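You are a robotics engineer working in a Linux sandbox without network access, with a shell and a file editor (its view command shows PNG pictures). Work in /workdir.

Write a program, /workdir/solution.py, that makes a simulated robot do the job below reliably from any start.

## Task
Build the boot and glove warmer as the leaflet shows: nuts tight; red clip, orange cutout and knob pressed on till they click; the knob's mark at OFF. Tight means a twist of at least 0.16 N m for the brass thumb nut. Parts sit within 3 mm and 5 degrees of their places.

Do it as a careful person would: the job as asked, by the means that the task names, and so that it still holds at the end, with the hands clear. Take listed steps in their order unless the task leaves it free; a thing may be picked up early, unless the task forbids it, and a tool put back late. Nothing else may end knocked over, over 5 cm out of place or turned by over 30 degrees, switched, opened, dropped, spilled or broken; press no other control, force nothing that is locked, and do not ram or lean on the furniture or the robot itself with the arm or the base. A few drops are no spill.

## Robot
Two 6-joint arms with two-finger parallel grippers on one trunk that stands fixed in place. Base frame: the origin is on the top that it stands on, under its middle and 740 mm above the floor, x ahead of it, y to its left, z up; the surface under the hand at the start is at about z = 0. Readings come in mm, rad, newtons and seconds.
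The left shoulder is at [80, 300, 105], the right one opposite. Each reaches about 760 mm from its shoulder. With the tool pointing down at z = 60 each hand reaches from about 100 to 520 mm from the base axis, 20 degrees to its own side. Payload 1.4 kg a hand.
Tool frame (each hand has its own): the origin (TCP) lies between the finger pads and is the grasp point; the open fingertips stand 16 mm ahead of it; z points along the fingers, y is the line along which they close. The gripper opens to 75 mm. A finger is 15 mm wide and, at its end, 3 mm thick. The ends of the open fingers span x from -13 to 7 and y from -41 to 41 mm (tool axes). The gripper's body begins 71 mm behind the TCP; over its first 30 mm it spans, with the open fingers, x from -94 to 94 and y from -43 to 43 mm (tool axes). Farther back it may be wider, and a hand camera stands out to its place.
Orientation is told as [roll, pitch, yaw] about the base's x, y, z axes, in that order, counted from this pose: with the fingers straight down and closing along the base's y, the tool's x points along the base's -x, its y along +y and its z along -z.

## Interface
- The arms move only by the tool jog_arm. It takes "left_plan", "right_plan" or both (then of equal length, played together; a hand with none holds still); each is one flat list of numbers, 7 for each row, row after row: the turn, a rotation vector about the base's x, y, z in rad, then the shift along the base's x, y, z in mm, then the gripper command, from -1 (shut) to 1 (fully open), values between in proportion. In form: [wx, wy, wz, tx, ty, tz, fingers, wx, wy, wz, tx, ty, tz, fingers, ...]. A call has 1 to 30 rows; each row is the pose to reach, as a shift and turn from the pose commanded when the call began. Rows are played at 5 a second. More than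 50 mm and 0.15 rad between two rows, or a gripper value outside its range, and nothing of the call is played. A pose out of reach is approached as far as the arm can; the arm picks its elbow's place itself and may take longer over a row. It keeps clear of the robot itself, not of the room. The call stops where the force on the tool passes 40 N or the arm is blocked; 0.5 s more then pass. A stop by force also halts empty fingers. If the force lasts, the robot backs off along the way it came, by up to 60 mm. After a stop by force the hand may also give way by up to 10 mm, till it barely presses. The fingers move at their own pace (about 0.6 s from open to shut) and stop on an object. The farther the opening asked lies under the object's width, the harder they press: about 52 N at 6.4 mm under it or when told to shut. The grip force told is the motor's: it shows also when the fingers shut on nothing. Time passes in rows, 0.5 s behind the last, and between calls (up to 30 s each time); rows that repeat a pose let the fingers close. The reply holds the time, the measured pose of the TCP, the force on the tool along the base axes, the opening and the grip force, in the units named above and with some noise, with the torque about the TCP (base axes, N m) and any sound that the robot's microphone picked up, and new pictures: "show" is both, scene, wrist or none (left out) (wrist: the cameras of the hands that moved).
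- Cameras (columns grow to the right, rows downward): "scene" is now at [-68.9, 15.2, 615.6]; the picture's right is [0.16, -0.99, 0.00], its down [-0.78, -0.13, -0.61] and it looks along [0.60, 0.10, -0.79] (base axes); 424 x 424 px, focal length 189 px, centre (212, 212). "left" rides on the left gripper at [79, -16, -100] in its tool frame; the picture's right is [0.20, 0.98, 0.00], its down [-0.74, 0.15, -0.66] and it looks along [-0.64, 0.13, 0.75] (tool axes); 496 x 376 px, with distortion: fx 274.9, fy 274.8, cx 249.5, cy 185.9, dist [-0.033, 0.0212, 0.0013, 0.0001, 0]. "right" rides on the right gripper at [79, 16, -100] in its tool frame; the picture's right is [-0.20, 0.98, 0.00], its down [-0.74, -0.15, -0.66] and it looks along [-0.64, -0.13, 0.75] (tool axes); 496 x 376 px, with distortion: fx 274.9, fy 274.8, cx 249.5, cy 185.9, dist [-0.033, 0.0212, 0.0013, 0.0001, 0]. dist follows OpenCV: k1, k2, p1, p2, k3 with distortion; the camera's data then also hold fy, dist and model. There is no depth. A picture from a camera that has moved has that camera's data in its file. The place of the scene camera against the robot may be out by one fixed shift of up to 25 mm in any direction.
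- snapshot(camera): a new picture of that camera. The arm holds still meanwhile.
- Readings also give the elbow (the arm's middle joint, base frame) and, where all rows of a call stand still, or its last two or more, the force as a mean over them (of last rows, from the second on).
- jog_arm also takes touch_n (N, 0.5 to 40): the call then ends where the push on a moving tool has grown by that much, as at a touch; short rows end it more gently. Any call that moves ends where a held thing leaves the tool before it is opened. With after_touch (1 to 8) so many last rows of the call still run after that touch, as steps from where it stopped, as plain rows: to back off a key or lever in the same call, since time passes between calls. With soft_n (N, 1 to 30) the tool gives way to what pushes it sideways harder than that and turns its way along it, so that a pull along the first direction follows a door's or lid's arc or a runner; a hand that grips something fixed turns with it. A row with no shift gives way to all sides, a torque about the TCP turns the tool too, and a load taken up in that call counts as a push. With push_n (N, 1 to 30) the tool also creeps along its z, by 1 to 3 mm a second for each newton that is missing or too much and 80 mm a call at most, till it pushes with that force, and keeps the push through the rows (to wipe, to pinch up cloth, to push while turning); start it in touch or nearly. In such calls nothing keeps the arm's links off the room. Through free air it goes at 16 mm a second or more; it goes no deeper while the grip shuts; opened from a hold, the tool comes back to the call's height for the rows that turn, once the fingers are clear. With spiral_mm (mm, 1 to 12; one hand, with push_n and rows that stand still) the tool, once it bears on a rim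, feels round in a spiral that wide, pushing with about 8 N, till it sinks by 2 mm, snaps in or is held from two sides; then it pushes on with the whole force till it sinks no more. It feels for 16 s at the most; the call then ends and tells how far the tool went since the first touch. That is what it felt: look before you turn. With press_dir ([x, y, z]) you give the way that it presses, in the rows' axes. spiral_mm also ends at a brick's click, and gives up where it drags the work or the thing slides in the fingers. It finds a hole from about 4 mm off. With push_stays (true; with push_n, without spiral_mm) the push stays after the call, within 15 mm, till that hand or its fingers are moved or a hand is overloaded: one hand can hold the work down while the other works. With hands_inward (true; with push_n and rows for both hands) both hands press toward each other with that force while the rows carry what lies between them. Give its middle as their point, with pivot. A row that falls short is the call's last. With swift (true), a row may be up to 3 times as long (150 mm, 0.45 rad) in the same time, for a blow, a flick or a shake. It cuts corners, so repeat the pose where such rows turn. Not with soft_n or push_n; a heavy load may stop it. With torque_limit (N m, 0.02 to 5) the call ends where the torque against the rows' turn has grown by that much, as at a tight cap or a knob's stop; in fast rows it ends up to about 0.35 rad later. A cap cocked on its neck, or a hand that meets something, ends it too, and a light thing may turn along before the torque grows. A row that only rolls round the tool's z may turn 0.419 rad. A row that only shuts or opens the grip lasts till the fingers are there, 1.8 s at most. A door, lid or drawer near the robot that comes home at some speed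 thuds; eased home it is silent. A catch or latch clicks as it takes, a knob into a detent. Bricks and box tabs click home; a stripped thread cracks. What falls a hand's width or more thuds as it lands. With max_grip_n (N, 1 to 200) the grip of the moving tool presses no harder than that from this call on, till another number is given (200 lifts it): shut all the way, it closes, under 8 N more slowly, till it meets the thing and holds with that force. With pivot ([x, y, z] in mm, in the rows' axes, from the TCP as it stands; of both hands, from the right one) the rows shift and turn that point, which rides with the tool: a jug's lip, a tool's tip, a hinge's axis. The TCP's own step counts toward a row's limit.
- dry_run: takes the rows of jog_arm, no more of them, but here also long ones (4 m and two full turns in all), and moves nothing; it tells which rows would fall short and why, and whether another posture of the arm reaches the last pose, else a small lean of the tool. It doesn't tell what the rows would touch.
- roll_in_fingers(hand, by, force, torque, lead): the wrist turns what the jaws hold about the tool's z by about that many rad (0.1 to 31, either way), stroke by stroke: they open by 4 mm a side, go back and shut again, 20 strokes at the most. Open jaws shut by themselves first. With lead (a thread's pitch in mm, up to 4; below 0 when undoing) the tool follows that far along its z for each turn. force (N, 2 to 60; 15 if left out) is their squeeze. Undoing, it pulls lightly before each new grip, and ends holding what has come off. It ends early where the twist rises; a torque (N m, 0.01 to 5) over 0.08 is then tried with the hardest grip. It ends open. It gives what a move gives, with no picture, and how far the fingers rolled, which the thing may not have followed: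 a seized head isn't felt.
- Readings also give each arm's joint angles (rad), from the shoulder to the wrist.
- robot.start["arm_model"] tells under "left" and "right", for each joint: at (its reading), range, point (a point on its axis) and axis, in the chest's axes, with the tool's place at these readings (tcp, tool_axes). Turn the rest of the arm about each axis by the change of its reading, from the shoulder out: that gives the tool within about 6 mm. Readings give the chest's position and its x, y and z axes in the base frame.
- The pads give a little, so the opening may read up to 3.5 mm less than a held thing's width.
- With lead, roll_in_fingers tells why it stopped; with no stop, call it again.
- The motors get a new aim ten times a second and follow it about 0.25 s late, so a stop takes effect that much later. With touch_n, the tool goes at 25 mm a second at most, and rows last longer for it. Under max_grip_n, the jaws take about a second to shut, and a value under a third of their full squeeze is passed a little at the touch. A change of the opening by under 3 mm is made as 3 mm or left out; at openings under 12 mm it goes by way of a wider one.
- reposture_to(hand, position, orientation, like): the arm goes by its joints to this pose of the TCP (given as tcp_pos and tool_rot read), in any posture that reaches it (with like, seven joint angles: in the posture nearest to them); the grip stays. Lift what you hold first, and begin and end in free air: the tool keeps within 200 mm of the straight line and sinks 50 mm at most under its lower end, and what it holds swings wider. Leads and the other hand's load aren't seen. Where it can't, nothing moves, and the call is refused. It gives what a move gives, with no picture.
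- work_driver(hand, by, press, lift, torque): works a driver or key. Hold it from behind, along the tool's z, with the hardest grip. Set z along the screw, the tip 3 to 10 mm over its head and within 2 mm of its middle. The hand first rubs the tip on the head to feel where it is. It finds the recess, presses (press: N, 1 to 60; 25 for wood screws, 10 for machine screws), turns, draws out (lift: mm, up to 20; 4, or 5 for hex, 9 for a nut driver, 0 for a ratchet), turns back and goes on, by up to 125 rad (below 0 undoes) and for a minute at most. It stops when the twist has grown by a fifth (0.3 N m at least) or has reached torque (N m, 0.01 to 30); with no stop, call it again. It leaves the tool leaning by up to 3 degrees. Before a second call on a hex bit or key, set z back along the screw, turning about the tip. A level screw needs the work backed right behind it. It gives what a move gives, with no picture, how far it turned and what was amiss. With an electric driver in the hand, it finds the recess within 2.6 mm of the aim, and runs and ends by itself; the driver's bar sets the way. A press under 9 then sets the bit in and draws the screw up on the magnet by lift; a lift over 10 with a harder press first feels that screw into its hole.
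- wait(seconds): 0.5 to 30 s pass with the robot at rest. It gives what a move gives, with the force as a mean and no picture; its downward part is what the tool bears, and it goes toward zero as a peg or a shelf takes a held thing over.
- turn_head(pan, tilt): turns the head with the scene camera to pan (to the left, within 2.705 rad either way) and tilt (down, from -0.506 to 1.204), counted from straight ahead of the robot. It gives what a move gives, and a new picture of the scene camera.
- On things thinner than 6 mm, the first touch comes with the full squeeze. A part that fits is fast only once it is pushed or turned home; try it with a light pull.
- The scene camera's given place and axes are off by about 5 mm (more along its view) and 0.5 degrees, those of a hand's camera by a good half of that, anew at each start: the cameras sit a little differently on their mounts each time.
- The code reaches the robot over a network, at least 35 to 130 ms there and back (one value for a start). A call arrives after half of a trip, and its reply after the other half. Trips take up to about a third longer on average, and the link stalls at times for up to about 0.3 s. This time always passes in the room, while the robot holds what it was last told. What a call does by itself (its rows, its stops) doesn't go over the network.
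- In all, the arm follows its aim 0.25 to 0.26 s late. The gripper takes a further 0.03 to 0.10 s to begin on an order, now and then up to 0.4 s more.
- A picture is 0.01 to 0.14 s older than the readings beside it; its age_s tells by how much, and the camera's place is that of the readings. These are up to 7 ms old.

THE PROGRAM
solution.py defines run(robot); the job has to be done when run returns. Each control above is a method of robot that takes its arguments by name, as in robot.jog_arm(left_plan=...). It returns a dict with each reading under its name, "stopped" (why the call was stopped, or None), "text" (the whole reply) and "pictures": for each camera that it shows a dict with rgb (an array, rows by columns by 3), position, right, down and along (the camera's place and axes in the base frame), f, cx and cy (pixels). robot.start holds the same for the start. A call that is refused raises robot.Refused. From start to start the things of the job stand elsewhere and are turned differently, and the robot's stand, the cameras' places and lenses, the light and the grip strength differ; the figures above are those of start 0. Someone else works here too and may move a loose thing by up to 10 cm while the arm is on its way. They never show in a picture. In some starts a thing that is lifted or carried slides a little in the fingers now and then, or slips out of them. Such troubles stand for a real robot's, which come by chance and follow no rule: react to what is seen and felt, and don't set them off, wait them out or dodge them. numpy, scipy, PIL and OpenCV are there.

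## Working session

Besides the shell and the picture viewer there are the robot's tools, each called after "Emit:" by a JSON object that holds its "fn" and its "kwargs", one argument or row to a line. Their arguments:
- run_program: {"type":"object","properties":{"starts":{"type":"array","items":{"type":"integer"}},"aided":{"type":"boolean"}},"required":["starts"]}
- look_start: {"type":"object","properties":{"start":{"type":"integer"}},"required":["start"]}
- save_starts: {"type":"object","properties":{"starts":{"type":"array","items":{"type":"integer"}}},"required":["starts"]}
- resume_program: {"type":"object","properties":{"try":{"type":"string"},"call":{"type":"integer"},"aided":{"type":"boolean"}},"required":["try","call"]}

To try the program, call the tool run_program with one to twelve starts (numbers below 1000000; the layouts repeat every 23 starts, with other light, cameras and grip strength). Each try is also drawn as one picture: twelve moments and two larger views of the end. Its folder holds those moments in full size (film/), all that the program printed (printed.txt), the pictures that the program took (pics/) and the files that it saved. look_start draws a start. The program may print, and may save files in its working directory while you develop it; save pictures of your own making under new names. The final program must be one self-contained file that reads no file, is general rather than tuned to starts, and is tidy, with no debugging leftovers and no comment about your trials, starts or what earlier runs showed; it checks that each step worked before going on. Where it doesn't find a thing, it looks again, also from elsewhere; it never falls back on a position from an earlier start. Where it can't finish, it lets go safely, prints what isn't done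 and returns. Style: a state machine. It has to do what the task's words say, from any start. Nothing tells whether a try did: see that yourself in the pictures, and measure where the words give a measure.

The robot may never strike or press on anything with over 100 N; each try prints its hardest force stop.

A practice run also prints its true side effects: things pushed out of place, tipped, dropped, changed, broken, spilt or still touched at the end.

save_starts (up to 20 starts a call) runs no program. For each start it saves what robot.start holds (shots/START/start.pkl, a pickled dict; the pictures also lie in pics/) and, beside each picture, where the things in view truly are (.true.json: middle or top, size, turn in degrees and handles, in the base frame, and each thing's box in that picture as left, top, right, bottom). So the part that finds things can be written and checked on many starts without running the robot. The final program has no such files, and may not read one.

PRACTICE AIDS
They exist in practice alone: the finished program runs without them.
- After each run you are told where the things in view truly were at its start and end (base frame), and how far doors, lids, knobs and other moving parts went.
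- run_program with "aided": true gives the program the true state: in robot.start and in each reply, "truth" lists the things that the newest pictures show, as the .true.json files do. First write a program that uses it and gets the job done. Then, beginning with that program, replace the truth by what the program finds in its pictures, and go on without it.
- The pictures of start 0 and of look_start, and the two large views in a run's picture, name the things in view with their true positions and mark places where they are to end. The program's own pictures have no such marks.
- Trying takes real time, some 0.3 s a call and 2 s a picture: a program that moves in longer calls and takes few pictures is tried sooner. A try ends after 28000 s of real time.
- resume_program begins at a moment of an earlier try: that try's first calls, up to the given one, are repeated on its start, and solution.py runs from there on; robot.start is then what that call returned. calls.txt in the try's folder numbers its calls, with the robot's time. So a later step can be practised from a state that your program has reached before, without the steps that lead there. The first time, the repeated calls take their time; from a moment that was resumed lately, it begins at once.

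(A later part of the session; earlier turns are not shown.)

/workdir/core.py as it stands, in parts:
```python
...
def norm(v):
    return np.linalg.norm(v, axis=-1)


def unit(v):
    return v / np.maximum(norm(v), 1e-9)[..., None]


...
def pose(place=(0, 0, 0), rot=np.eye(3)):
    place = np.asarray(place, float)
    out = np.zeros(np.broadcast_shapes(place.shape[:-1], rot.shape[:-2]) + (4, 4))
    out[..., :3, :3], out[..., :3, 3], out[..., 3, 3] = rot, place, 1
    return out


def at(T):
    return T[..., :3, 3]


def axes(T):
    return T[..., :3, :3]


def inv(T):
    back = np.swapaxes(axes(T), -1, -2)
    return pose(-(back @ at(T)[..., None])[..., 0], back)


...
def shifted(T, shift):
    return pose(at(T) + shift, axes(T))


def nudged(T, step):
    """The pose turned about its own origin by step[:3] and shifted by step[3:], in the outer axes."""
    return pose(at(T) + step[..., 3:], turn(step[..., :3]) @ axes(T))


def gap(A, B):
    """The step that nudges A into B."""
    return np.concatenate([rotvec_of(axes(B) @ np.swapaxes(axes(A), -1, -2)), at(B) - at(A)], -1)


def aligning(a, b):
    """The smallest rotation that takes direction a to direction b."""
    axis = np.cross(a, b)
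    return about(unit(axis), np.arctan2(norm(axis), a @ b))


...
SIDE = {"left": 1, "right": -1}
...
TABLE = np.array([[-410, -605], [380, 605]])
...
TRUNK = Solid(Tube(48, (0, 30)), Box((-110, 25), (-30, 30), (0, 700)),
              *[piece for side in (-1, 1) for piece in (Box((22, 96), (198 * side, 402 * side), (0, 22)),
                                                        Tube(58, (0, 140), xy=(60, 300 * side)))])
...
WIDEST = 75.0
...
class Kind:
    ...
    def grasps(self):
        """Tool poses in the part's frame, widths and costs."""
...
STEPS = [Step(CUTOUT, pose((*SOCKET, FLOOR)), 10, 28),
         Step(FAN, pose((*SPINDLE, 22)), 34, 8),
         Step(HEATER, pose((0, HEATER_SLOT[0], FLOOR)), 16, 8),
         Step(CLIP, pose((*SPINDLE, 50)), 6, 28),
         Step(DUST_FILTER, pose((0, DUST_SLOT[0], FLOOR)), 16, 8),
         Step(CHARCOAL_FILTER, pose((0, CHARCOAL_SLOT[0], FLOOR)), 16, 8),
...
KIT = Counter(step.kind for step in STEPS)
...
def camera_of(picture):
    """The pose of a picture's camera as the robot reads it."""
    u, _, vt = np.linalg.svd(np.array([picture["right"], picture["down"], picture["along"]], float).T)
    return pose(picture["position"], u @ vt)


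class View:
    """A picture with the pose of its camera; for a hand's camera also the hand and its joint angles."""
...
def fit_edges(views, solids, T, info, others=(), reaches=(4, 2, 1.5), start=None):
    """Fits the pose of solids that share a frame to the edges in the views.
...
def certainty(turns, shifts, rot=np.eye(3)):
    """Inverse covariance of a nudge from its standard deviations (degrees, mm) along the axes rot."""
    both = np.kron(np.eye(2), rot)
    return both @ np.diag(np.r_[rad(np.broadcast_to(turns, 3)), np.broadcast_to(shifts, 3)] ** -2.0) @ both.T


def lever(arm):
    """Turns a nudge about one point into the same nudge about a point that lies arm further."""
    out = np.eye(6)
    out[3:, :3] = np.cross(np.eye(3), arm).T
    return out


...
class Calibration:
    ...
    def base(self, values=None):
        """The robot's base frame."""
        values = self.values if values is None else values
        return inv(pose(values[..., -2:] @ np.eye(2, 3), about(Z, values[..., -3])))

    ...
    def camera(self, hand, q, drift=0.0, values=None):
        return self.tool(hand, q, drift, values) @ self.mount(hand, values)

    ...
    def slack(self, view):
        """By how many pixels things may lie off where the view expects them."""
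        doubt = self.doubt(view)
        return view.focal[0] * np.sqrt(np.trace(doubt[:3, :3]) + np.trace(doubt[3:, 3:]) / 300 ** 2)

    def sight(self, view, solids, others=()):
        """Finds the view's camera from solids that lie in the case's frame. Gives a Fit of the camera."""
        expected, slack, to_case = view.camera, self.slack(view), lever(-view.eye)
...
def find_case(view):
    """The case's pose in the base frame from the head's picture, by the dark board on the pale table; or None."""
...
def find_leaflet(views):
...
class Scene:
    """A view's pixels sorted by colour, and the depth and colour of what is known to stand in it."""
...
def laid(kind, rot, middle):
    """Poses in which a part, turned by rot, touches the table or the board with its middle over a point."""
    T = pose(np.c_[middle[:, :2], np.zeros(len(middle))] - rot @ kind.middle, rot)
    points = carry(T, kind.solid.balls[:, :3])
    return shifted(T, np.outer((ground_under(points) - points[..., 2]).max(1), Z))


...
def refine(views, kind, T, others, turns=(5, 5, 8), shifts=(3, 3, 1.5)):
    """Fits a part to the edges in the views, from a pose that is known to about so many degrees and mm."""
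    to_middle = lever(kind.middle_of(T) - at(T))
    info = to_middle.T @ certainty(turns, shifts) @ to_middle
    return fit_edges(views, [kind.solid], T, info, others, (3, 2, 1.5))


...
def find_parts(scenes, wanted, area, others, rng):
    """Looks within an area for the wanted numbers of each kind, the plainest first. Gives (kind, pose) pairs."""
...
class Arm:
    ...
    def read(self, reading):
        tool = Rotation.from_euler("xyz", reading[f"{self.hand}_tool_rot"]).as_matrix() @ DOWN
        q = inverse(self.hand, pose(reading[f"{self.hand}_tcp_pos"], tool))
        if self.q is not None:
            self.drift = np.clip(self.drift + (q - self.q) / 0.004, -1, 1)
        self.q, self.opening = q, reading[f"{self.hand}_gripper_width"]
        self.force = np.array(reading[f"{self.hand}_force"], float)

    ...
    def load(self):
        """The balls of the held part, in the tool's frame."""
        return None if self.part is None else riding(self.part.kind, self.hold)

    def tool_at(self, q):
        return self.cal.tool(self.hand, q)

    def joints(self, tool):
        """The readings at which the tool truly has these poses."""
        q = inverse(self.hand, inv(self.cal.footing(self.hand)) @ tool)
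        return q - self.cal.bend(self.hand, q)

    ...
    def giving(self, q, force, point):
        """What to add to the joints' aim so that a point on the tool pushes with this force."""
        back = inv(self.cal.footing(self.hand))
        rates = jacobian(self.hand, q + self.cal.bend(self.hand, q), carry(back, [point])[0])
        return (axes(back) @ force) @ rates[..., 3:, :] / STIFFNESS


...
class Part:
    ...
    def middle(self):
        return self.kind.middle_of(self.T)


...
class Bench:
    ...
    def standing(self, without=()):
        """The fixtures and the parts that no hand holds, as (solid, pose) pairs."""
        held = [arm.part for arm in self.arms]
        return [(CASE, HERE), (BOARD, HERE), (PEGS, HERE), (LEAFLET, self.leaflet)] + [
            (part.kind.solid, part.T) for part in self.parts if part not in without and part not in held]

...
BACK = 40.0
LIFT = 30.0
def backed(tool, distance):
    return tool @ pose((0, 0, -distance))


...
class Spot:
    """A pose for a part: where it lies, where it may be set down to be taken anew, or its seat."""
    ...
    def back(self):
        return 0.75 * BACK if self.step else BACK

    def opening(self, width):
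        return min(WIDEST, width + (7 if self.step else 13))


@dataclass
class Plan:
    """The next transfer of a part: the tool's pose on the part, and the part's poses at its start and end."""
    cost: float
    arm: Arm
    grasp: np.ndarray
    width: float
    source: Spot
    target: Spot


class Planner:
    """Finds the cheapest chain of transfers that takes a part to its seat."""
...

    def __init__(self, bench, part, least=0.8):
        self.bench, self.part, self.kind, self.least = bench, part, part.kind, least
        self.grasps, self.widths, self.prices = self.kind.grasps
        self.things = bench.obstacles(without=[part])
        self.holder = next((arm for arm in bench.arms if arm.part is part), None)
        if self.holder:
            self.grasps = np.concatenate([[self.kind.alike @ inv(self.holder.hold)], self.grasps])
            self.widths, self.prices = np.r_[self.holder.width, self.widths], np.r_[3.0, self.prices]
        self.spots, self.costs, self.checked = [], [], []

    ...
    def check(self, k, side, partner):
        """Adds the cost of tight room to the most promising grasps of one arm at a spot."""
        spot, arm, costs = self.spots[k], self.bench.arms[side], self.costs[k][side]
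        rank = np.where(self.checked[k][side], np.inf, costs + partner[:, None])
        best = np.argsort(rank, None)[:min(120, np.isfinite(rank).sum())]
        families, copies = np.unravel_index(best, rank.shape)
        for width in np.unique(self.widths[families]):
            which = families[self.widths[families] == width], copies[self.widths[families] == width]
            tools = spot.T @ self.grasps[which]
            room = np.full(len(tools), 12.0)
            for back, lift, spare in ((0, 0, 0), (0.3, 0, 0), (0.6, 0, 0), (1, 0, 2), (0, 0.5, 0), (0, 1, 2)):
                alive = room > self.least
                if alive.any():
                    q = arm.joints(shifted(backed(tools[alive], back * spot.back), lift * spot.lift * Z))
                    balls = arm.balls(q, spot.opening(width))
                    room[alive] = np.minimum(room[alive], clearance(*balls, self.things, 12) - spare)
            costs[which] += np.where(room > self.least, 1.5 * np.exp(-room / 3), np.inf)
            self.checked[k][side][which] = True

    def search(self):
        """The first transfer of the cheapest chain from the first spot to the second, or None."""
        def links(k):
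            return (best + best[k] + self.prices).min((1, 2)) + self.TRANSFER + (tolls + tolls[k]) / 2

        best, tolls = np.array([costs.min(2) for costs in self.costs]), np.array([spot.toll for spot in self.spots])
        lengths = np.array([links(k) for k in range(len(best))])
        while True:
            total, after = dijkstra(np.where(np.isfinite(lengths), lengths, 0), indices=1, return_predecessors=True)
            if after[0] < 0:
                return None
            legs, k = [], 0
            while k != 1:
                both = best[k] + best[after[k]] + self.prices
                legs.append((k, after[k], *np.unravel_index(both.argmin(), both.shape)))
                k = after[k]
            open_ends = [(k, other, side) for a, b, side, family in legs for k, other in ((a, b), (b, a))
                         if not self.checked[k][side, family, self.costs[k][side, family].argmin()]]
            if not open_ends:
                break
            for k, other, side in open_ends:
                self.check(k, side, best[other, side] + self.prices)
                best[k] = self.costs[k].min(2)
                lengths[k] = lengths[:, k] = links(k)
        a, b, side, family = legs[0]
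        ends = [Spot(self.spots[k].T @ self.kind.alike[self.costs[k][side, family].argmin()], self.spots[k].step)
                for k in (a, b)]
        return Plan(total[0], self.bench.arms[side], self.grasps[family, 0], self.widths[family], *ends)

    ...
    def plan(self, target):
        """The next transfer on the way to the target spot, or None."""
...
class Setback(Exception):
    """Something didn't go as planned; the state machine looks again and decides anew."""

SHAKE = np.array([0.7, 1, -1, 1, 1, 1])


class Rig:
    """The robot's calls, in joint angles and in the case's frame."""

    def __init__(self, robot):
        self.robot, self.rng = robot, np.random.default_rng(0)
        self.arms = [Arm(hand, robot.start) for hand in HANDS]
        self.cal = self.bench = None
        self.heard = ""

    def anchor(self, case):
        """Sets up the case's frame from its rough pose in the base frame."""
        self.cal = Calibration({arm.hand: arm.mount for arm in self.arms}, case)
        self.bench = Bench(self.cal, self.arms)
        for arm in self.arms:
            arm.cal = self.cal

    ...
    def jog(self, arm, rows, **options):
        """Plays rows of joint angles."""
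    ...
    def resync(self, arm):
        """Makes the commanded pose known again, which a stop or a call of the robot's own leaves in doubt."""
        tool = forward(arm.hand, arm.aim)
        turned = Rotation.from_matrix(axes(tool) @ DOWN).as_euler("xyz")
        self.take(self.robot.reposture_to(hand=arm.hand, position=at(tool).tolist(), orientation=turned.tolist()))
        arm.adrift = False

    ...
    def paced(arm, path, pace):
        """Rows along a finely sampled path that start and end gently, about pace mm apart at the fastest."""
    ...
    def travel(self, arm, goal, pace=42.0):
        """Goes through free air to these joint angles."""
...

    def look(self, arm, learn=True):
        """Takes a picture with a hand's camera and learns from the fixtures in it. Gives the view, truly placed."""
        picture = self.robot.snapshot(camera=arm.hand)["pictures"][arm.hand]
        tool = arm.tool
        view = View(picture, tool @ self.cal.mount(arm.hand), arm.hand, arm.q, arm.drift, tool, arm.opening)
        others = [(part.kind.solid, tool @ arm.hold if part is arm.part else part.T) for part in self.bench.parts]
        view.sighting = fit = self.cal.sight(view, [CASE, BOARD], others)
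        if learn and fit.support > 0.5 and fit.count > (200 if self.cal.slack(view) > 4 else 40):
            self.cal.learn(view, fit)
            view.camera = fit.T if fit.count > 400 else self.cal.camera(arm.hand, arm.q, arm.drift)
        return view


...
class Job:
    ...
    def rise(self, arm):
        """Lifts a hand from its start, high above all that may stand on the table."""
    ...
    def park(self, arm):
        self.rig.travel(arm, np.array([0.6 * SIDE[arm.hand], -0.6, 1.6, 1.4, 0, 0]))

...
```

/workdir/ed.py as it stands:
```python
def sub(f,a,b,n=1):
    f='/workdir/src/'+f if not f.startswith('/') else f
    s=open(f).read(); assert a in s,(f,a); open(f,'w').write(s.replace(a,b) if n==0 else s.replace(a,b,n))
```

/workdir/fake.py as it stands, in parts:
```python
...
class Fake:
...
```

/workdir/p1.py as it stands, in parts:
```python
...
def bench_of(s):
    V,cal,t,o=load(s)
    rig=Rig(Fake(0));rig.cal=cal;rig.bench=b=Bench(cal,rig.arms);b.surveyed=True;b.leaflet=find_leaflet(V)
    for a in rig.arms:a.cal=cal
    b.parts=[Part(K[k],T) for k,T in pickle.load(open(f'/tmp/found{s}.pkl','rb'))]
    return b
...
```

```bash
cd /workdir && cat > build.py <<'E'
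import glob,sys
src=''.join(open(f).read() for f in sorted(glob.glob('/workdir/src/*.py')))
open('/workdir/core.py','w').write(src+'\n\ndef dbg(*a): pass\ndef keep(*a): pass\n')
if len(sys.argv)>1 and sys.argv[1]=='final':
    open('/workdir/solution.py','w').write(''.join(l for l in src.splitlines(True) if not l.rstrip().endswith('#DEV')))
E
python3 - <<'E'
from ed import sub
f='g_plan.py'
sub(f,'''
    def opening(self, width):
        return min(WIDEST, width + (7 if self.step else 13))
''','''
    def opening(self, width, spare):
        return min(WIDEST, width + (7 if self.step else spare))
''')
sub(f,'''    width: float
    source''','''    width: float
    spare: float
    source''')
sub(f,'''    def __init__(self, bench, part, least=0.8):
        self.bench, self.part, self.kind, self.least = bench, part, part.kind, least
''','''    def __init__(self, bench, part, least=0.8, spare=13, without=()):
        self.bench, self.part, self.kind, self.least, self.spare = bench, part, part.kind, least, spare
''')
sub(f,'without=[part])','without=[part, *without])')
sub(f,'spot.opening(width))','spot.opening(width, self.spare))')
sub(f,'self.widths[family], *ends)','self.widths[family], self.spare, *ends)')
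sub(f,'''    cost: float
    arm: Arm''','''    cost: float
    part: Part
    arm: Arm''')
sub(f,'Plan(total[0], self.bench.arms[side], self.grasps[family, 0], self.widths[family], self.spare, *ends)','Plan(total[0], self.part, self.bench.arms[side], self.grasps[family, 0], self.widths[family], self.spare,\n                    *ends)')
f='h_rig.py'
sub(f,'''SHAKE = np.array([0.7, 1, -1, 1, 1, 1])
''','''SHAKE = np.array([0.7, 1, -1, 1, 1, 1])
FRICTION = np.array([5, 10, 10, 10, 9, 9]) * 1e-3


def shaking(amplitudes):
    """Offsets of the joints' aim that change sign from row to row and so break the joints' friction."""
    return np.outer(amplitudes * (-1) ** np.arange(len(amplitudes)), SHAKE)
''')
sub(f,'''    def look(self, arm, learn=True):''','''    def grip(self, arm, opening):
        if abs(opening - arm.asked) > 1:
            arm.asked = opening
            self.jog(arm, arm.aim[None])

    def glide(self, arm, tool, pace=14.0):
        """Goes straight to a pose of the tool, aiming ahead by what friction holds each joint back."""
        if arm.adrift:
            self.resync(arm)
        start = arm.tool_at(arm.q)
        path = arm.joints(nudged(start, np.linspace(0, 1, 20)[:, None] * gap(start, tool)))
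        rows = self.paced(arm, path, pace)
        lead = FRICTION * np.tanh((rows - np.vstack([arm.q, rows[:-1]]) + rows - arm.q) / 0.005)
        lead[-1] = FRICTION * np.tanh((rows[-1] - rows[max(0, len(rows) - 4)] + (rows[0] - arm.q) * (len(rows) < 4)) / 0.004)
        self.jog(arm, rows + lead + arm.bias)

    def settle(self, arm, tool):
        """Shakes the arm to rest at a nearby pose of the tool."""
        goal = arm.joints(tool)
        self.jog(arm, goal + arm.bias + shaking(np.r_[np.linspace(0.03, 0.005, 12), 0]))
        arm.drift = np.zeros(6)
        arm.bias = np.clip(arm.bias + 0.3 * (goal - arm.q), -0.02, 0.02)

    def look(self, arm, learn=True):''')
sub(f,'''        return view


# ---------------------------------------------------------------- choosing''','''        keep(view, self)  #DEV
        return view


# ---------------------------------------------------------------- choosing''')
E
cat > src/j_hands.py <<'E'


# ---------------------------------------------------------------- handling a part

def between_pads(kind, hold, grasp):
    """The pose that a part takes when the pads close on it."""
    if kind.round:
        rot = aligning(axes(hold) @ Z, unit(axes(hold) @ Z * [1, 0, 1]))
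    else:
        rot = aligning(axes(hold) @ axes(grasp) @ Y, Y)
    return pose(rot @ at(hold) * [1, 0, 1], rot @ axes(hold))


class Hands:
    """Picks parts up, sets them down and fits them, checking by sight and feel."""

    def __init__(self, rig):
        self.rig, self.bench = rig, rig.bench

    def approach(self, plan):
        """Brings the hand behind its grasp and looks at the part from there."""
        rig, arm = self.rig, plan.arm
        opening = plan.source.opening(plan.width, plan.spare)
        rig.grip(arm, min(arm.asked, opening))
        rig.travel(arm, arm.joints(backed(plan.source.T @ plan.grasp, BACK)))
        rig.grip(arm, opening)
        return rig.look(arm)

    def pick(self, plan):
        rig, arm, part = self.rig, plan.arm, plan.part
        view = self.approach(plan)
        others = self.bench.standing([part])
        fit = refine([view], part.kind, plan.source.T, others, (2, 2, 3), (2, 2, 0.5))
        dbg('  pre', round(fit.support, 2), fit.count, deg(gap(plan.source.T, fit.T)))  #DEV
        part.T = fit.T
        tool = part.T @ plan.grasp
        rig.glide(arm, tool)
        dbg('  glide miss', deg(gap(arm.tool, tool)), (arm.joints(tool) - arm.q) * 1000)  #DEV
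        if norm(at(tool) - at(arm.tool)) > 1.8:
            rig.glide(arm, tool)
            dbg('  glide miss', deg(gap(arm.tool, tool)), (arm.joints(tool) - arm.q) * 1000)  #DEV
        before = arm.tool
        rig.grip(arm, 0)
        dbg('  closed', arm.opening, plan.width, deg(gap(before, arm.tool)))  #DEV
        if abs(arm.opening + 1.5 - plan.width) > 4:
            raise Setback(f"the grasp on the {part.kind.name} failed")
        arm.part, arm.width = part, plan.width
        arm.hold = between_pads(part.kind, inv(arm.tool) @ part.T, plan.grasp)
        rig.glide(arm, shifted(arm.tool, LIFT * Z))
        self.inspect(arm)

    def inspect(self, arm):
        """Looks at how the part sits in the fingers."""
        view, kind = self.rig.look(arm), arm.part.kind
        T = view.tool @ arm.hold
        to_pads = lever(at(view.tool) - at(T))
        info = to_pads.T @ certainty((1, 3, 1), (1.5, 0.7, 1.0), axes(view.tool)) @ to_pads
        fit = fit_edges([view], [kind.solid], T, info, self.bench.standing(), (4, 2, 1.5))
        dbg('  hold', round(fit.support, 2), fit.count, deg(gap(arm.hold, inv(view.tool) @ fit.T)), 'sight', round(view.sighting.support, 2), view.sighting.count, deg(gap(arm.tool, view.tool)))  #DEV
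        arm.hold = inv(view.tool) @ fit.T
        return view

    def bring(self, plan):
        """Carries the held part over its target."""
        arm = plan.arm
        self.rig.travel(arm, arm.joints(shifted(plan.target.T @ inv(arm.hold), plan.target.lift * Z)), 32)

    def let_go(self, plan):
        rig, arm, part = self.rig, plan.arm, plan.part
        rig.jog(arm, arm.q[None])
        part.T = arm.tool @ arm.hold
        rig.grip(arm, plan.target.opening(arm.width, plan.spare))
        arm.part = None
        rig.glide(arm, backed(arm.tool, plan.target.back))

    def set_down(self, plan):
        rig, arm = self.rig, plan.arm
        self.inspect(arm)
        tool = plan.target.T @ inv(arm.hold)
        rig.glide(arm, shifted(tool, -1.5 * Z), 10)
        dbg('  down', deg(gap(arm.tool, tool)))  #DEV
        self.let_go(plan)
        view = rig.look(arm)
        fit = refine([view], plan.part.kind, laid(plan.part.kind, axes(plan.target.T)[None], plan.part.middle[None])[0], self.bench.standing([plan.part]), (0.1, 0.1, 3), (2, 2, 0.1))
        dbg('  left', round(fit.support, 2), fit.count, deg(gap(plan.target.T, fit.T)))  #DEV
        plan.part.T = fit.T

    def fit(self, plan):
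        rig, arm, step, seat = self.rig, plan.arm, plan.target.step, plan.target.T

        def where():
            return gap(seat, arm.tool @ arm.hold)

        self.inspect(arm)
        rig.glide(arm, shifted(seat, (step.depth + 6) * Z) @ inv(arm.hold))
        for _ in range(2):
            rig.settle(arm, shifted(seat, (step.depth + 4) * Z) @ inv(arm.hold))
            self.inspect(arm)
            dbg('  hover', deg(where()))  #DEV
        for k in range(4):
            goal = arm.joints(shifted(seat, (step.depth - 3) * Z) @ inv(arm.hold))
            rows = goal + arm.bias + arm.giving(goal, -1.0 * k * Z, at(seat)) + shaking(np.r_[np.full(10, 0.024), 0.015, 0.008, 0])
            rig.jog(arm, rows)
            dbg('  seek', deg(where()), arm.force)  #DEV
            if where()[5] < step.depth - 2.5:
                break
        self.inspect(arm)
        for force in (3, step.push / 2, step.push):
            goal = arm.joints(shifted(seat, max(0, where()[5] - 15) * Z) @ inv(arm.hold))
            rows = np.linspace(arm.aim, goal + arm.bias + arm.giving(goal, -force * Z, at(seat)), 6)[1:]
            rig.heard = ""
            rig.jog(arm, np.vstack([rows, rows[-1] + shaking(np.r_[np.full(6, 0.02), 0])]))
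            dbg('  push', force, deg(where()), arm.force, sounds(rig.heard))  #DEV
        rig.jog(arm, np.linspace(arm.aim, arm.q, 4)[1:])
        dbg('  eased', deg(where()))  #DEV
        self.inspect(arm)
        dbg('  seen', deg(where()))  #DEV
        self.let_go(plan)
        view = rig.look(arm)
        fit = refine([view], step.kind, seat, self.bench.standing([plan.part]), (2, 2, 3), (1, 1, 4))
        dbg('  left', round(fit.support, 2), fit.count, deg(gap(seat, fit.T)))  #DEV
        plan.part.T, plan.part.step = seat, step
E
python3 - <<'E'
s=open('/workdir/src/k_job.py').read()
s=s.replace('''    def __init__(self, robot):
        self.rig, self.views = Rig(robot), []
''','''    def __init__(self, robot):
        self.rig, self.views = Rig(robot), []
        self.bench = self.hands = self.plan = None
''')
s=s.replace('''        self.rig.travel(arm, np.array([0.6 * SIDE[arm.hand], -0.6, 1.6, 1.4, 0, 0]))''','''        rest = np.array([0.6 * SIDE[arm.hand], -0.6, 1.6, 1.4, 0, 0])
        if np.abs(arm.aim - rest).max() > 0.05:
            self.rig.travel(arm, rest)''')
s+='''        return self.identify

    def begin(self):
        picture = self.rig.robot.start["pictures"]["scene"]
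        self.rig.anchor(find_case(View(picture, camera_of(picture))))
        self.bench, self.hands = self.rig.bench, Hands(self.rig)
        for arm in self.rig.arms:
            self.rise(arm)
        for arm in self.rig.arms:
            self.park(arm)
        return self.survey

    def identify(self):
        bench, cal = self.bench, self.rig.cal
        for view in self.views:
            if view.sighting.support < 0.5 or view.sighting.count < 400:
                view.camera = cal.camera(view.hand, view.q, view.drift)
        bench.leaflet = find_leaflet(self.views)
        things = bench.standing() + [(TRUNK, cal.base())]
        found = find_parts([Scene(view, things) for view in self.views], KIT, TABLE, things, self.rig.rng)
        bench.parts, bench.surveyed, self.views = [Part(kind, T) for kind, T in found], True, []
        return self.choose

    def choose(self):
        done = [part.step for part in self.bench.parts]
        step = next((step for step in STEPS if step not in done), None)
        if step is None:
            return None
        parts = [part for part in self.bench.parts if part.kind is step.kind and not part.step]
        for least, spare in ((0.8, 13), (-0.5, 8), (-4, 8)):
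            plans = [Planner(self.bench, part, least, spare).plan(Spot(step.seat, step)) for part in parts]
            if any(plans):
                self.plan = min(filter(None, plans), key=lambda plan: plan.cost)
                dbg(self.plan)  #DEV
                return self.fetch
        return None

    def fetch(self):
        for arm in self.rig.arms:
            if arm is not self.plan.arm:
                self.park(arm)
        self.hands.pick(self.plan)
        return self.deliver

    def deliver(self):
        self.hands.bring(self.plan)
        if self.plan.target.step:
            self.hands.fit(self.plan)
        else:
            self.hands.set_down(self.plan)
        return self.choose
'''
open('/workdir/src/k_job.py','w').write(s)
E
cat > harness.py <<'E'
"""Development only: records the calls and the views of a try, and checkpoints."""
import pickle,time,os,re,sys,glob,traceback,numpy as np,cv2
import core
from core import *
np.set_printoptions(precision=1,suppress=True,linewidth=190)
cv2.setNumThreads(1)
class Tap:
    def __init__(s,robot): s._r=robot;s.start=robot.start;s.Refused=robot.Refused;s.n=0;s.truth={};s.note(robot.start);s.clock=0;s.last=None;s.npic=0
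    def note(s,r):
        for t in r.get('truth') or []:
            old=s.truth.setdefault(t['name'],[])
            old[:]=[o for o in old if np.linalg.norm(np.subtract(o['centre'],t['centre']))>12]+[t]
        if r.get('truth'): s.fresh=r['truth']
    def __getattr__(s,n):
        def f(**k):
            r=getattr(s._r,n)(**k);s.note(r);s.n+=1;s.clock=r.get('clock',s.clock);s.last=r;return r
        return f
def slim(v): return dict(rgb=v.rgb,f=v.focal[0],fy=v.focal[1],cx=v.centre[0],cy=v.centre[1],dist=v.lens,camera=v.camera,hand=v.hand,q=v.q,drift=v.drift,tool=v.tool,opening=v.opening,support=v.sighting.support,count=v.sighting.count)
NAMED={**{'K'+k.name:k for k in KIT},**{f'S{i}':s for i,s in enumerate(STEPS)}}
IDS={id(v):k for k,v in NAMED.items()}
class Pk(pickle.Pickler):
    def persistent_id(s,o): return 'robot' if isinstance(o,Tap) else IDS.get(id(o))
def save(o,f):
    with open(f,'wb') as h: Pk(h).dump(o)
def restore(f,robot=None):
    with open(f,'rb') as h:
        u=pickle.Unpickler(h);u.persistent_load=lambda k: robot if k=='robot' else NAMED[k];return u.load()
def deg(g): return np.r_[np.degrees(g[:3]),g[3:]]
def sounds(t): return re.findall(r'[^\n]*(?:sound|hear|click|thud)[^\n]*',t)
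def tilt(T): return np.degrees(np.arccos(np.clip(-T[2,2],-1,1)))
Plan.__repr__=lambda p:f'{p.part.kind.name} {p.arm.hand} c{p.cost:.1f} w{p.width:.0f} t{tilt(p.source.T@p.grasp):.0f}>{tilt(p.target.T@p.grasp):.0f} {at(p.source.T).round()}>{at(p.target.T).round()} hold{at(inv(p.grasp)).round()}'
core.deg,core.sounds=deg,sounds
TAP=[None]
def dbg(*a): print(f'{TAP[0].clock:5.0f}',*a)
def keep(view,rig):
    t=TAP[0];d=slim(view);d['parts']=[(p.kind.name,p.T) for p in rig.bench.parts];arm=[a for a in rig.arms if a.hand==view.hand][0]
    d['held']=arm.part and (rig.bench.parts.index(arm.part),arm.hold);d['truth']=getattr(t,'fresh',None);d['leaflet']=rig.bench.leaflet
    d['rgb']=cv2.imencode('.png',d['rgb'])[1];os.makedirs('views',exist_ok=True);pickle.dump(d,open(f'views/{t.n}.pkl','wb'))
    if rig.bench.surveyed: dbg(f'  [view {t.n}]')
def start_no(): return int(re.search(r'start(\d+)',os.getcwd()).group(1))
def session(robot,resume=None,skip=False):
    """Gives (job,state). resume: checkpoint file; skip: take the survey's result from an earlier try."""
    sys.stdout=open('log.txt','w',buffering=1)
    robot=TAP[0]=Tap(robot);core.dbg,core.keep=dbg,keep
    if resume:
        job,name,robot.n=restore(resume,robot);return job,getattr(job,name)
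    job=Job(robot)
    f=f'/workdir/ck/{start_no()}.pkl'
    if skip and os.path.exists(f):
        old=restore(f,robot)[0];job.begin();c=job.rig.cal;o=old.rig.cal
        c.values,c.covariance,c.sightings,c.prior=o.values,o.covariance,o.sightings,o.prior
        job.bench.parts,job.bench.leaflet,job.bench.surveyed=old.bench.parts,old.bench.leaflet,True
        return job,job.choose
    return job,job.begin
def drive(job,state,until=lambda job:False):
    robot=TAP[0];t=time.time()
    try:
        while state:
            name=state.__name__
            if name in('choose','deliver'):
                save((job,name,robot.n),f'ck{robot.n}.pkl');dbg('==',name,'call',robot.n)
                if name=='choose' and until(job): break
            if hasattr(job,'advance'): state=job.advance(state)
            else: state=state()
            if name=='identify': os.makedirs('/workdir/ck',exist_ok=True);save((job,'choose',robot.n),f'/workdir/ck/{start_no()}.pkl')
    except Exception: traceback.print_exc(file=sys.stdout)
    dbg('end; cpu',round(time.process_time()),'real',round(time.time()-t))
def fitted(job): return sum(p.step is not None for p in job.bench.parts)
E
cat > solution.py <<'E'
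import sys,os
os.environ['OPENBLAS_NUM_THREADS']='1'
sys.path.insert(0,'/workdir')
from harness import *
def run(robot):
    job,state=session(robot,skip=True)
    drive(job,state,lambda job:fitted(job)>=3)
E
python3 build.py; mkdir -p /tmp/x_start0 && cd /tmp/x_start0 && cat > /workdir/f1.py <<'E'
import sys;sys.path.insert(0,'/workdir')
from p1 import *
import harness as H
f=Fake(0);job,state=H.session(f);sys.stdout=sys.__stdout__
job.begin();b=bench_of(int(sys.argv[1]));job.rig.cal.values=b.cal.values;job.bench.parts=b.parts;job.bench.surveyed=True
g=Rig.grip
def grip(s,arm,o):
    g(s,arm,o)
    if o==0: arm.opening=job.plan.width-1
Rig.grip=grip
H.drive(job,job.choose,lambda j:H.fitted(j)>=1)
E
python3 /workdir/f1.py 5 | tail -40
```

```text
    8 == choose call 6
    8 orange cutout left c4.4 w16 t15>15 [  30. -250.    6.]>[54.  5. 12.] hold[ 5. -0. 38.]
Traceback (most recent call last):
  File "/workdir/harness.py", line 64, in drive
    else: state=state()
                ~~~~~^^
  File "/workdir/core.py", line 1932, in fetch
    self.hands.pick(self.plan)
    ~~~~~~~~~~~~~~~^^^^^^^^^^^
  File "/workdir/core.py", line 1732, in pick
    view = self.approach(plan)
  File "/workdir/core.py", line 1728, in approach
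    return rig.look(arm)
           ~~~~~~~~^^^^^
  File "/workdir/core.py", line 1674, in look
    keep(view, self)  #DEV
    ~~~~^^^^^^^^^^^^
  File "/workdir/harness.py", line 38, in keep
    d['rgb']=cv2.imencode('.png',d['rgb'])[1];os.makedirs('views',exist_ok=True);pickle.dump(d,open(f'views/{t.n}.pkl','wb'))
                                                                                 ~~~~~~~~~~~^^^^^^^^^^^^^^^^^^^^^^^^^^^^^^^^^
AttributeError: Can't get local object 'Tap.__getattr__.<locals>.f'
   13 end; cpu 2 real 1
```

```bash
cd /workdir && sed -i "s/s.clock=0;s.last=None;s.npic=0/s.clock=0;s.last=None/; s/s._r=robot;s.start=robot.start;/s._r=robot;s.fresh=None;s.start=robot.start;/" harness.py && cd /tmp/x_start0 && python3 /workdir/f1.py 5 | tail -40
```

```text
    8 == choose call 6
    8 orange cutout left c4.4 w16 t15>15 [  30. -250.    6.]>[54.  5. 12.] hold[ 5. -0. 38.]
   13   [view 9]
   13   pre 0.0 119 [0. 0. 0. 0. 0. 0.]
   14   glide miss [-0.4 -0.4 -0.1 -0.2 -1.4  6.9] [ -0.2 -10.  -10.   10.    0.1   0.4]
   15   glide miss [ 0.5  0.4 -0.1 -1.1  0.1 -6.9] [ 0.3  9.9  9.9 -9.9 -0.2 -1. ]
   16   closed 15 16 [0. 0. 0. 0. 0. 0.]
   17   [view 14]
   17   hold 0.0 105 [ 0.  0.  0. -0. -0. -0.] sight 0.0 0 [-0.  0. -0.  0. -0.  0.]
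   17 == deliver call 14
   21   [view 16]
   21   hold 0.0 105 [-0.  0.  0. -0. -0. -0.] sight 0.0 482 [ 0.  0. -0. -0. -0.  0.]
   26   [view 19]
   26   hold 0.0 105 [-0. -0. -0. -0. -0. -0.] sight 0.0 486 [ 0. -0. -0.  0. -0.  0.]
   26   hover [-0. -0. -0.  0. -0. 14.]
   29   [view 21]
   29   hold 0.0 105 [-0.  0. -0. -0. -0. -0.] sight 0.0 486 [-0. -0. -0. -0. -0.  0.]
   29   hover [-0. -0. -0.  0. -0. 14.]
   32   seek [ 0.   0.   0.  -0.1  0.   7.1] [0. 0. 0.]
   32   [view 23]
   32   hold 0.0 92 [ 0.  0.  0. -0. -0. -0.] sight 0.0 480 [-0. -0.  0.  0. -0.  0.]
   35   push 3 [ 0.4  1.7  0.  -6.8  1.8 -7. ] [0. 0. 0.] []
   38   push 14.0 [  2.    7.8   0.  -32.3   8.3 -30.7] [0. 0. 0.] []
   41   push 28 [  3.9  15.6   0.  -67.3  17.3 -55.7] [0. 0. 0.] []
   42   eased [  3.9  15.6   0.  -67.3  17.3 -55.7]
   42   [view 28]
   42   hold 0.0 0 [ 0. -0.  0. -0. -0. -0.] sight 0.0 436 [ 0. -0.  0.  0.  0. -0.]
   42   seen [  3.9  15.6   0.  -67.3  17.3 -55.7]
   45   [view 32]
   45   left 0.0 29 [0. 0. 0. 0. 0. 0.]
   45 == choose call 32
   45 end; cpu 9 real 8
```

Emit:
{"fn": "run_program", "kwargs": {
  "starts": [5,17,0,1],
  "aided": true
}}

```text
start 5: the program ran to its end; ended at 301 s after 150 calls; force stops 0; side effects: none; picture: runs/012_start5/film.png
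truly, at the start (base frame, mm): white fan wheel middle [450.0, -11.0, 20.0], turned -127.0 degrees; copper heater block middle [455.0, -75.0, 26.0], turned -90.0 degrees; green dust filter middle [496.0, -149.0, 29.0], turned 124.0 degrees; black charcoal filter middle [474.0, -216.0, 29.0], turned 106.0 degrees; black warmer deck middle [239.0, 502.0, 22.0], turned 67.0 degrees; long air pipe middle [574.0, 699.0, 15.0], turned 133.0 degrees; blue boot nozzle middle [515.0, 493.0, 29.0], turned 97.0 degrees; yellow glove nozzle middle [285.0, -85.0, 32.0], turned -90.0 degrees; long air pipe middle [444.0, 441.0, 81.0], turned 119.0 degrees; blue boot nozzle middle [472.0, 208.0, 32.0], turned 30.0 degrees; short air pipe middle [397.0, 381.0, 51.0], turned 133.0 degrees; yellow glove nozzle middle [230.0, -190.0, 32.0], turned 82.0 degrees; brass thumb nut middle [375.0, -110.0, 14.0], turned -90.0 degrees; brass thumb nut middle [406.0, -205.0, 14.0], turned -153.0 degrees; white timer knob middle [296.0, -154.0, 16.0], turned 8.0 degrees; grey warmer case middle [320.0, 205.0, 47.0], turned -90.0 degrees
truly, at the end (base frame, mm): white fan wheel middle [345.0, 267.0, 36.0], turned -21.0 degrees; copper heater block middle [345.0, 210.0, 32.0], turned -90.0 degrees; green dust filter middle [496.0, -149.0, 29.0], turned 124.0 degrees; black charcoal filter middle [474.0, -216.0, 29.0], turned 106.0 degrees; black warmer deck middle [239.0, 502.0, 22.0], turned 67.0 degrees; long air pipe middle [574.0, 699.0, 15.0], turned 133.0 degrees; yellow glove nozzle middle [285.0, -85.0, 32.0], turned -90.0 degrees; long air pipe middle [444.0, 441.0, 81.0], turned 119.0 degrees; blue boot nozzle middle [472.0, 208.0, 32.0], turned 30.0 degrees; short air pipe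 middle [397.0, 381.0, 51.0], turned 133.0 degrees; yellow glove nozzle middle [230.0, -190.0, 32.0], turned 82.0 degrees; orange thermal cutout middle [399.0, 210.0, 27.0], turned -39.0 degrees; brass thumb nut middle [375.0, -110.0, 14.0], turned -90.0 degrees; brass thumb nut middle [406.0, -205.0, 14.0], turned -153.0 degrees; white timer knob middle [296.0, -154.0, 16.0], turned 8.0 degrees; grey warmer case middle [320.0, 205.0, 47.0], turned -90.0 degrees

start 17: the program ran to its end; ended at 218 s after 93 calls; force stops 1, the hardest at 50 N; side effects: warm cutout is still touched; picture: runs/012_start17/film.png
truly, at the start (base frame, mm): white fan wheel middle [445.0, 5.0, 20.0], turned -90.0 degrees; copper heater block middle [441.0, -86.0, 26.0], turned -70.0 degrees; green dust filter middle [535.0, -118.0, 6.0], turned -91.0 degrees; black charcoal filter middle [532.0, -209.0, 8.0], turned -1.0 degrees; black warmer deck middle [211.0, 571.0, 22.0], turned -107.0 degrees; long air pipe middle [490.0, 653.0, 75.0], turned -152.0 degrees; blue boot nozzle middle [394.0, 469.0, 32.0], turned -163.0 degrees; short air pipe middle [513.0, 538.0, 45.0], turned 168.0 degrees; yellow glove nozzle middle [308.0, -190.0, 32.0], turned 143.0 degrees; long air pipe middle [465.0, 525.0, 81.0], turned -90.0 degrees; blue boot nozzle middle [407.0, 388.0, 32.0], turned -86.0 degrees; short air pipe middle [466.0, 194.0, 51.0], turned 106.0 degrees; yellow glove nozzle middle [205.0, -176.0, 32.0], turned -66.0 degrees; orange thermal cutout middle [375.0, -45.0, 21.0], turned -90.0 degrees; brass thumb nut middle [375.0, -110.0, 14.0], turned -90.0 degrees; brass thumb nut middle [363.0, -193.0, 14.0], turned 6.0 degrees
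truly, at the end (base frame, mm): white fan wheel middle [445.0, 5.0, 20.0], turned -90.0 degrees; copper heater block middle [441.0, -86.0, 26.0], turned -70.0 degrees; green dust filter middle [535.0, -118.0, 6.0], turned -91.0 degrees; black charcoal filter middle [532.0, -209.0, 8.0], turned -1.0 degrees; black warmer deck middle [211.0, 571.0, 22.0], turned -107.0 degrees; short air pipe middle [513.0, 538.0, 45.0], turned 168.0 degrees; yellow glove nozzle middle [308.0, -190.0, 32.0], turned 143.0 degrees; blue boot nozzle middle [407.0, 388.0, 32.0], turned -86.0 degrees; short air pipe middle [466.0, 194.0, 51.0], turned 106.0 degrees; yellow glove nozzle middle [205.0, -176.0, 32.0], turned -66.0 degrees; orange thermal cutout middle [389.0, 210.0, 33.0], turned -76.0 degrees; brass thumb nut middle [375.0, -110.0, 14.0], turned -90.0 degrees; brass thumb nut middle [363.0, -193.0, 14.0], turned 6.0 degrees; white timer knob middle [285.0, 5.0, 16.0], turned -90.0 degrees; brown parts board middle [345.0, 205.0, 11.0], turned -90.0 degrees; grey warmer case middle [320.0, 205.0, 47.0], turned -90.0 degrees

start 0: the program ran to its end; ended at 330 s after 176 calls; force stops 0; side effects: none; picture: runs/012_start0/film.png
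truly, at the start (base frame, mm): white fan wheel middle [446.0, -179.0, 20.0], turned 9.0 degrees; copper heater block middle [455.0, -275.0, 26.0], turned -90.0 degrees; green dust filter middle [455.0, -330.0, 29.0], turned -90.0 degrees; black charcoal filter middle [519.0, -432.0, 23.0], turned -9.0 degrees; black warmer deck middle [261.0, 396.0, 22.0], turned 82.0 degrees; long air pipe middle [478.0, 452.0, 75.0], turned 67.0 degrees; blue boot nozzle middle [408.0, 388.0, 32.0], turned 70.0 degrees; short air pipe middle [496.0, 279.0, 51.0], turned 57.0 degrees; yellow glove nozzle middle [285.0, -285.0, 32.0], turned -90.0 degrees; long air pipe middle [421.0, 293.0, 81.0], turned -12.0 degrees; blue boot nozzle middle [389.0, 174.0, 32.0], turned 180.0 degrees; short air pipe middle [483.0, 45.0, 51.0], turned -63.0 degrees; yellow glove nozzle middle [285.0, -365.0, 32.0], turned -90.0 degrees; red fan clip middle [490.0, -79.0, 12.0], turned 125.0 degrees; orange thermal cutout middle [443.0, -376.0, 14.0], turned -137.0 degrees; brass thumb nut middle [460.0, -443.0, 8.0], turned 171.0 degrees
truly, at the end (base frame, mm): white fan wheel middle [345.0, 67.0, 36.0], turned 43.0 degrees; copper heater block middle [345.0, 10.0, 32.0], turned -90.0 degrees; green dust filter middle [455.0, -330.0, 29.0], turned -90.0 degrees; black charcoal filter middle [519.0, -432.0, 23.0], turned -9.0 degrees; black warmer deck middle [261.0, 396.0, 22.0], turned 82.0 degrees; long air pipe middle [478.0, 452.0, 75.0], turned 67.0 degrees; blue boot nozzle middle [408.0, 388.0, 32.0], turned 70.0 degrees; short air pipe middle [496.0, 279.0, 51.0], turned 57.0 degrees; yellow glove nozzle middle [285.0, -285.0, 32.0], turned -90.0 degrees; long air pipe middle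 [421.0, 293.0, 81.0], turned -12.0 degrees; blue boot nozzle middle [389.0, 174.0, 32.0], turned 180.0 degrees; yellow glove nozzle middle [285.0, -365.0, 32.0], turned -90.0 degrees; orange thermal cutout middle [399.0, 10.0, 27.0], turned -124.0 degrees; brass thumb nut middle [460.0, -443.0, 8.0], turned 171.0 degrees; brass thumb nut middle [379.0, -444.0, 8.0], turned 175.0 degrees; white timer knob middle [285.0, -195.0, 15.0], turned -90.0 degrees

start 1: the program ran to its end; ended at 359 s after 181 calls; force stops 0; side effects: none; picture: runs/012_start1/film.png
truly, at the start (base frame, mm): white fan wheel middle [445.0, 5.0, 20.0], turned -90.0 degrees; copper heater block middle [452.0, -52.0, 26.0], turned 98.0 degrees; green dust filter middle [516.0, -87.0, 23.0], turned -16.0 degrees; black charcoal filter middle [496.0, -155.0, 29.0], turned 100.0 degrees; black warmer deck middle [200.0, 539.0, 22.0], turned 30.0 degrees; blue boot nozzle middle [400.0, 555.0, 32.0], turned -90.0 degrees; short air pipe middle [456.0, 571.0, 51.0], turned -95.0 degrees; yellow glove nozzle middle [285.0, -85.0, 32.0], turned -90.0 degrees; long air pipe middle [594.0, 677.0, 16.0], turned -86.0 degrees; blue boot nozzle middle [412.0, 378.0, 32.0], turned -109.0 degrees; short air pipe middle [480.0, 326.0, 51.0], turned 21.0 degrees; yellow glove nozzle middle [281.0, -186.0, 32.0], turned -37.0 degrees; orange thermal cutout middle [418.0, -265.0, 8.0], turned -47.0 degrees; brass thumb nut middle [375.0, -110.0, 14.0], turned -90.0 degrees; brass thumb nut middle [375.0, -180.0, 14.0], turned -90.0 degrees; white timer knob middle [285.0, 5.0, 16.0], turned -90.0 degrees
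truly, at the end (base frame, mm): white fan wheel middle [345.0, 267.0, 36.0], turned 19.0 degrees; copper heater block middle [345.0, 210.0, 32.0], turned 89.0 degrees; green dust filter middle [516.0, -87.0, 23.0], turned -16.0 degrees; black charcoal filter middle [496.0, -155.0, 29.0], turned 100.0 degrees; black warmer deck middle [200.0, 539.0, 22.0], turned 30.0 degrees; yellow glove nozzle middle [285.0, -85.0, 32.0], turned -90.0 degrees; blue boot nozzle middle [412.0, 378.0, 32.0], turned -109.0 degrees; yellow glove nozzle middle [281.0, -186.0, 32.0], turned -37.0 degrees; orange thermal cutout middle [393.0, 213.0, 31.0], turned -33.0 degrees; brass thumb nut middle [375.0, -110.0, 14.0], turned -90.0 degrees; brass thumb nut middle [375.0, -180.0, 14.0], turned -90.0 degrees; white timer knob middle [285.0, 5.0, 15.0], turned -90.0 degrees; grey warmer case middle [320.0, 205.0, 47.0], turned -90.0 degrees; brown parts board middle [345.0, 205.0, 11.0], turned -90.0 degrees; warmer leaflet middle [616.0, 223.0, 133.0], turned -91.0 degrees
```

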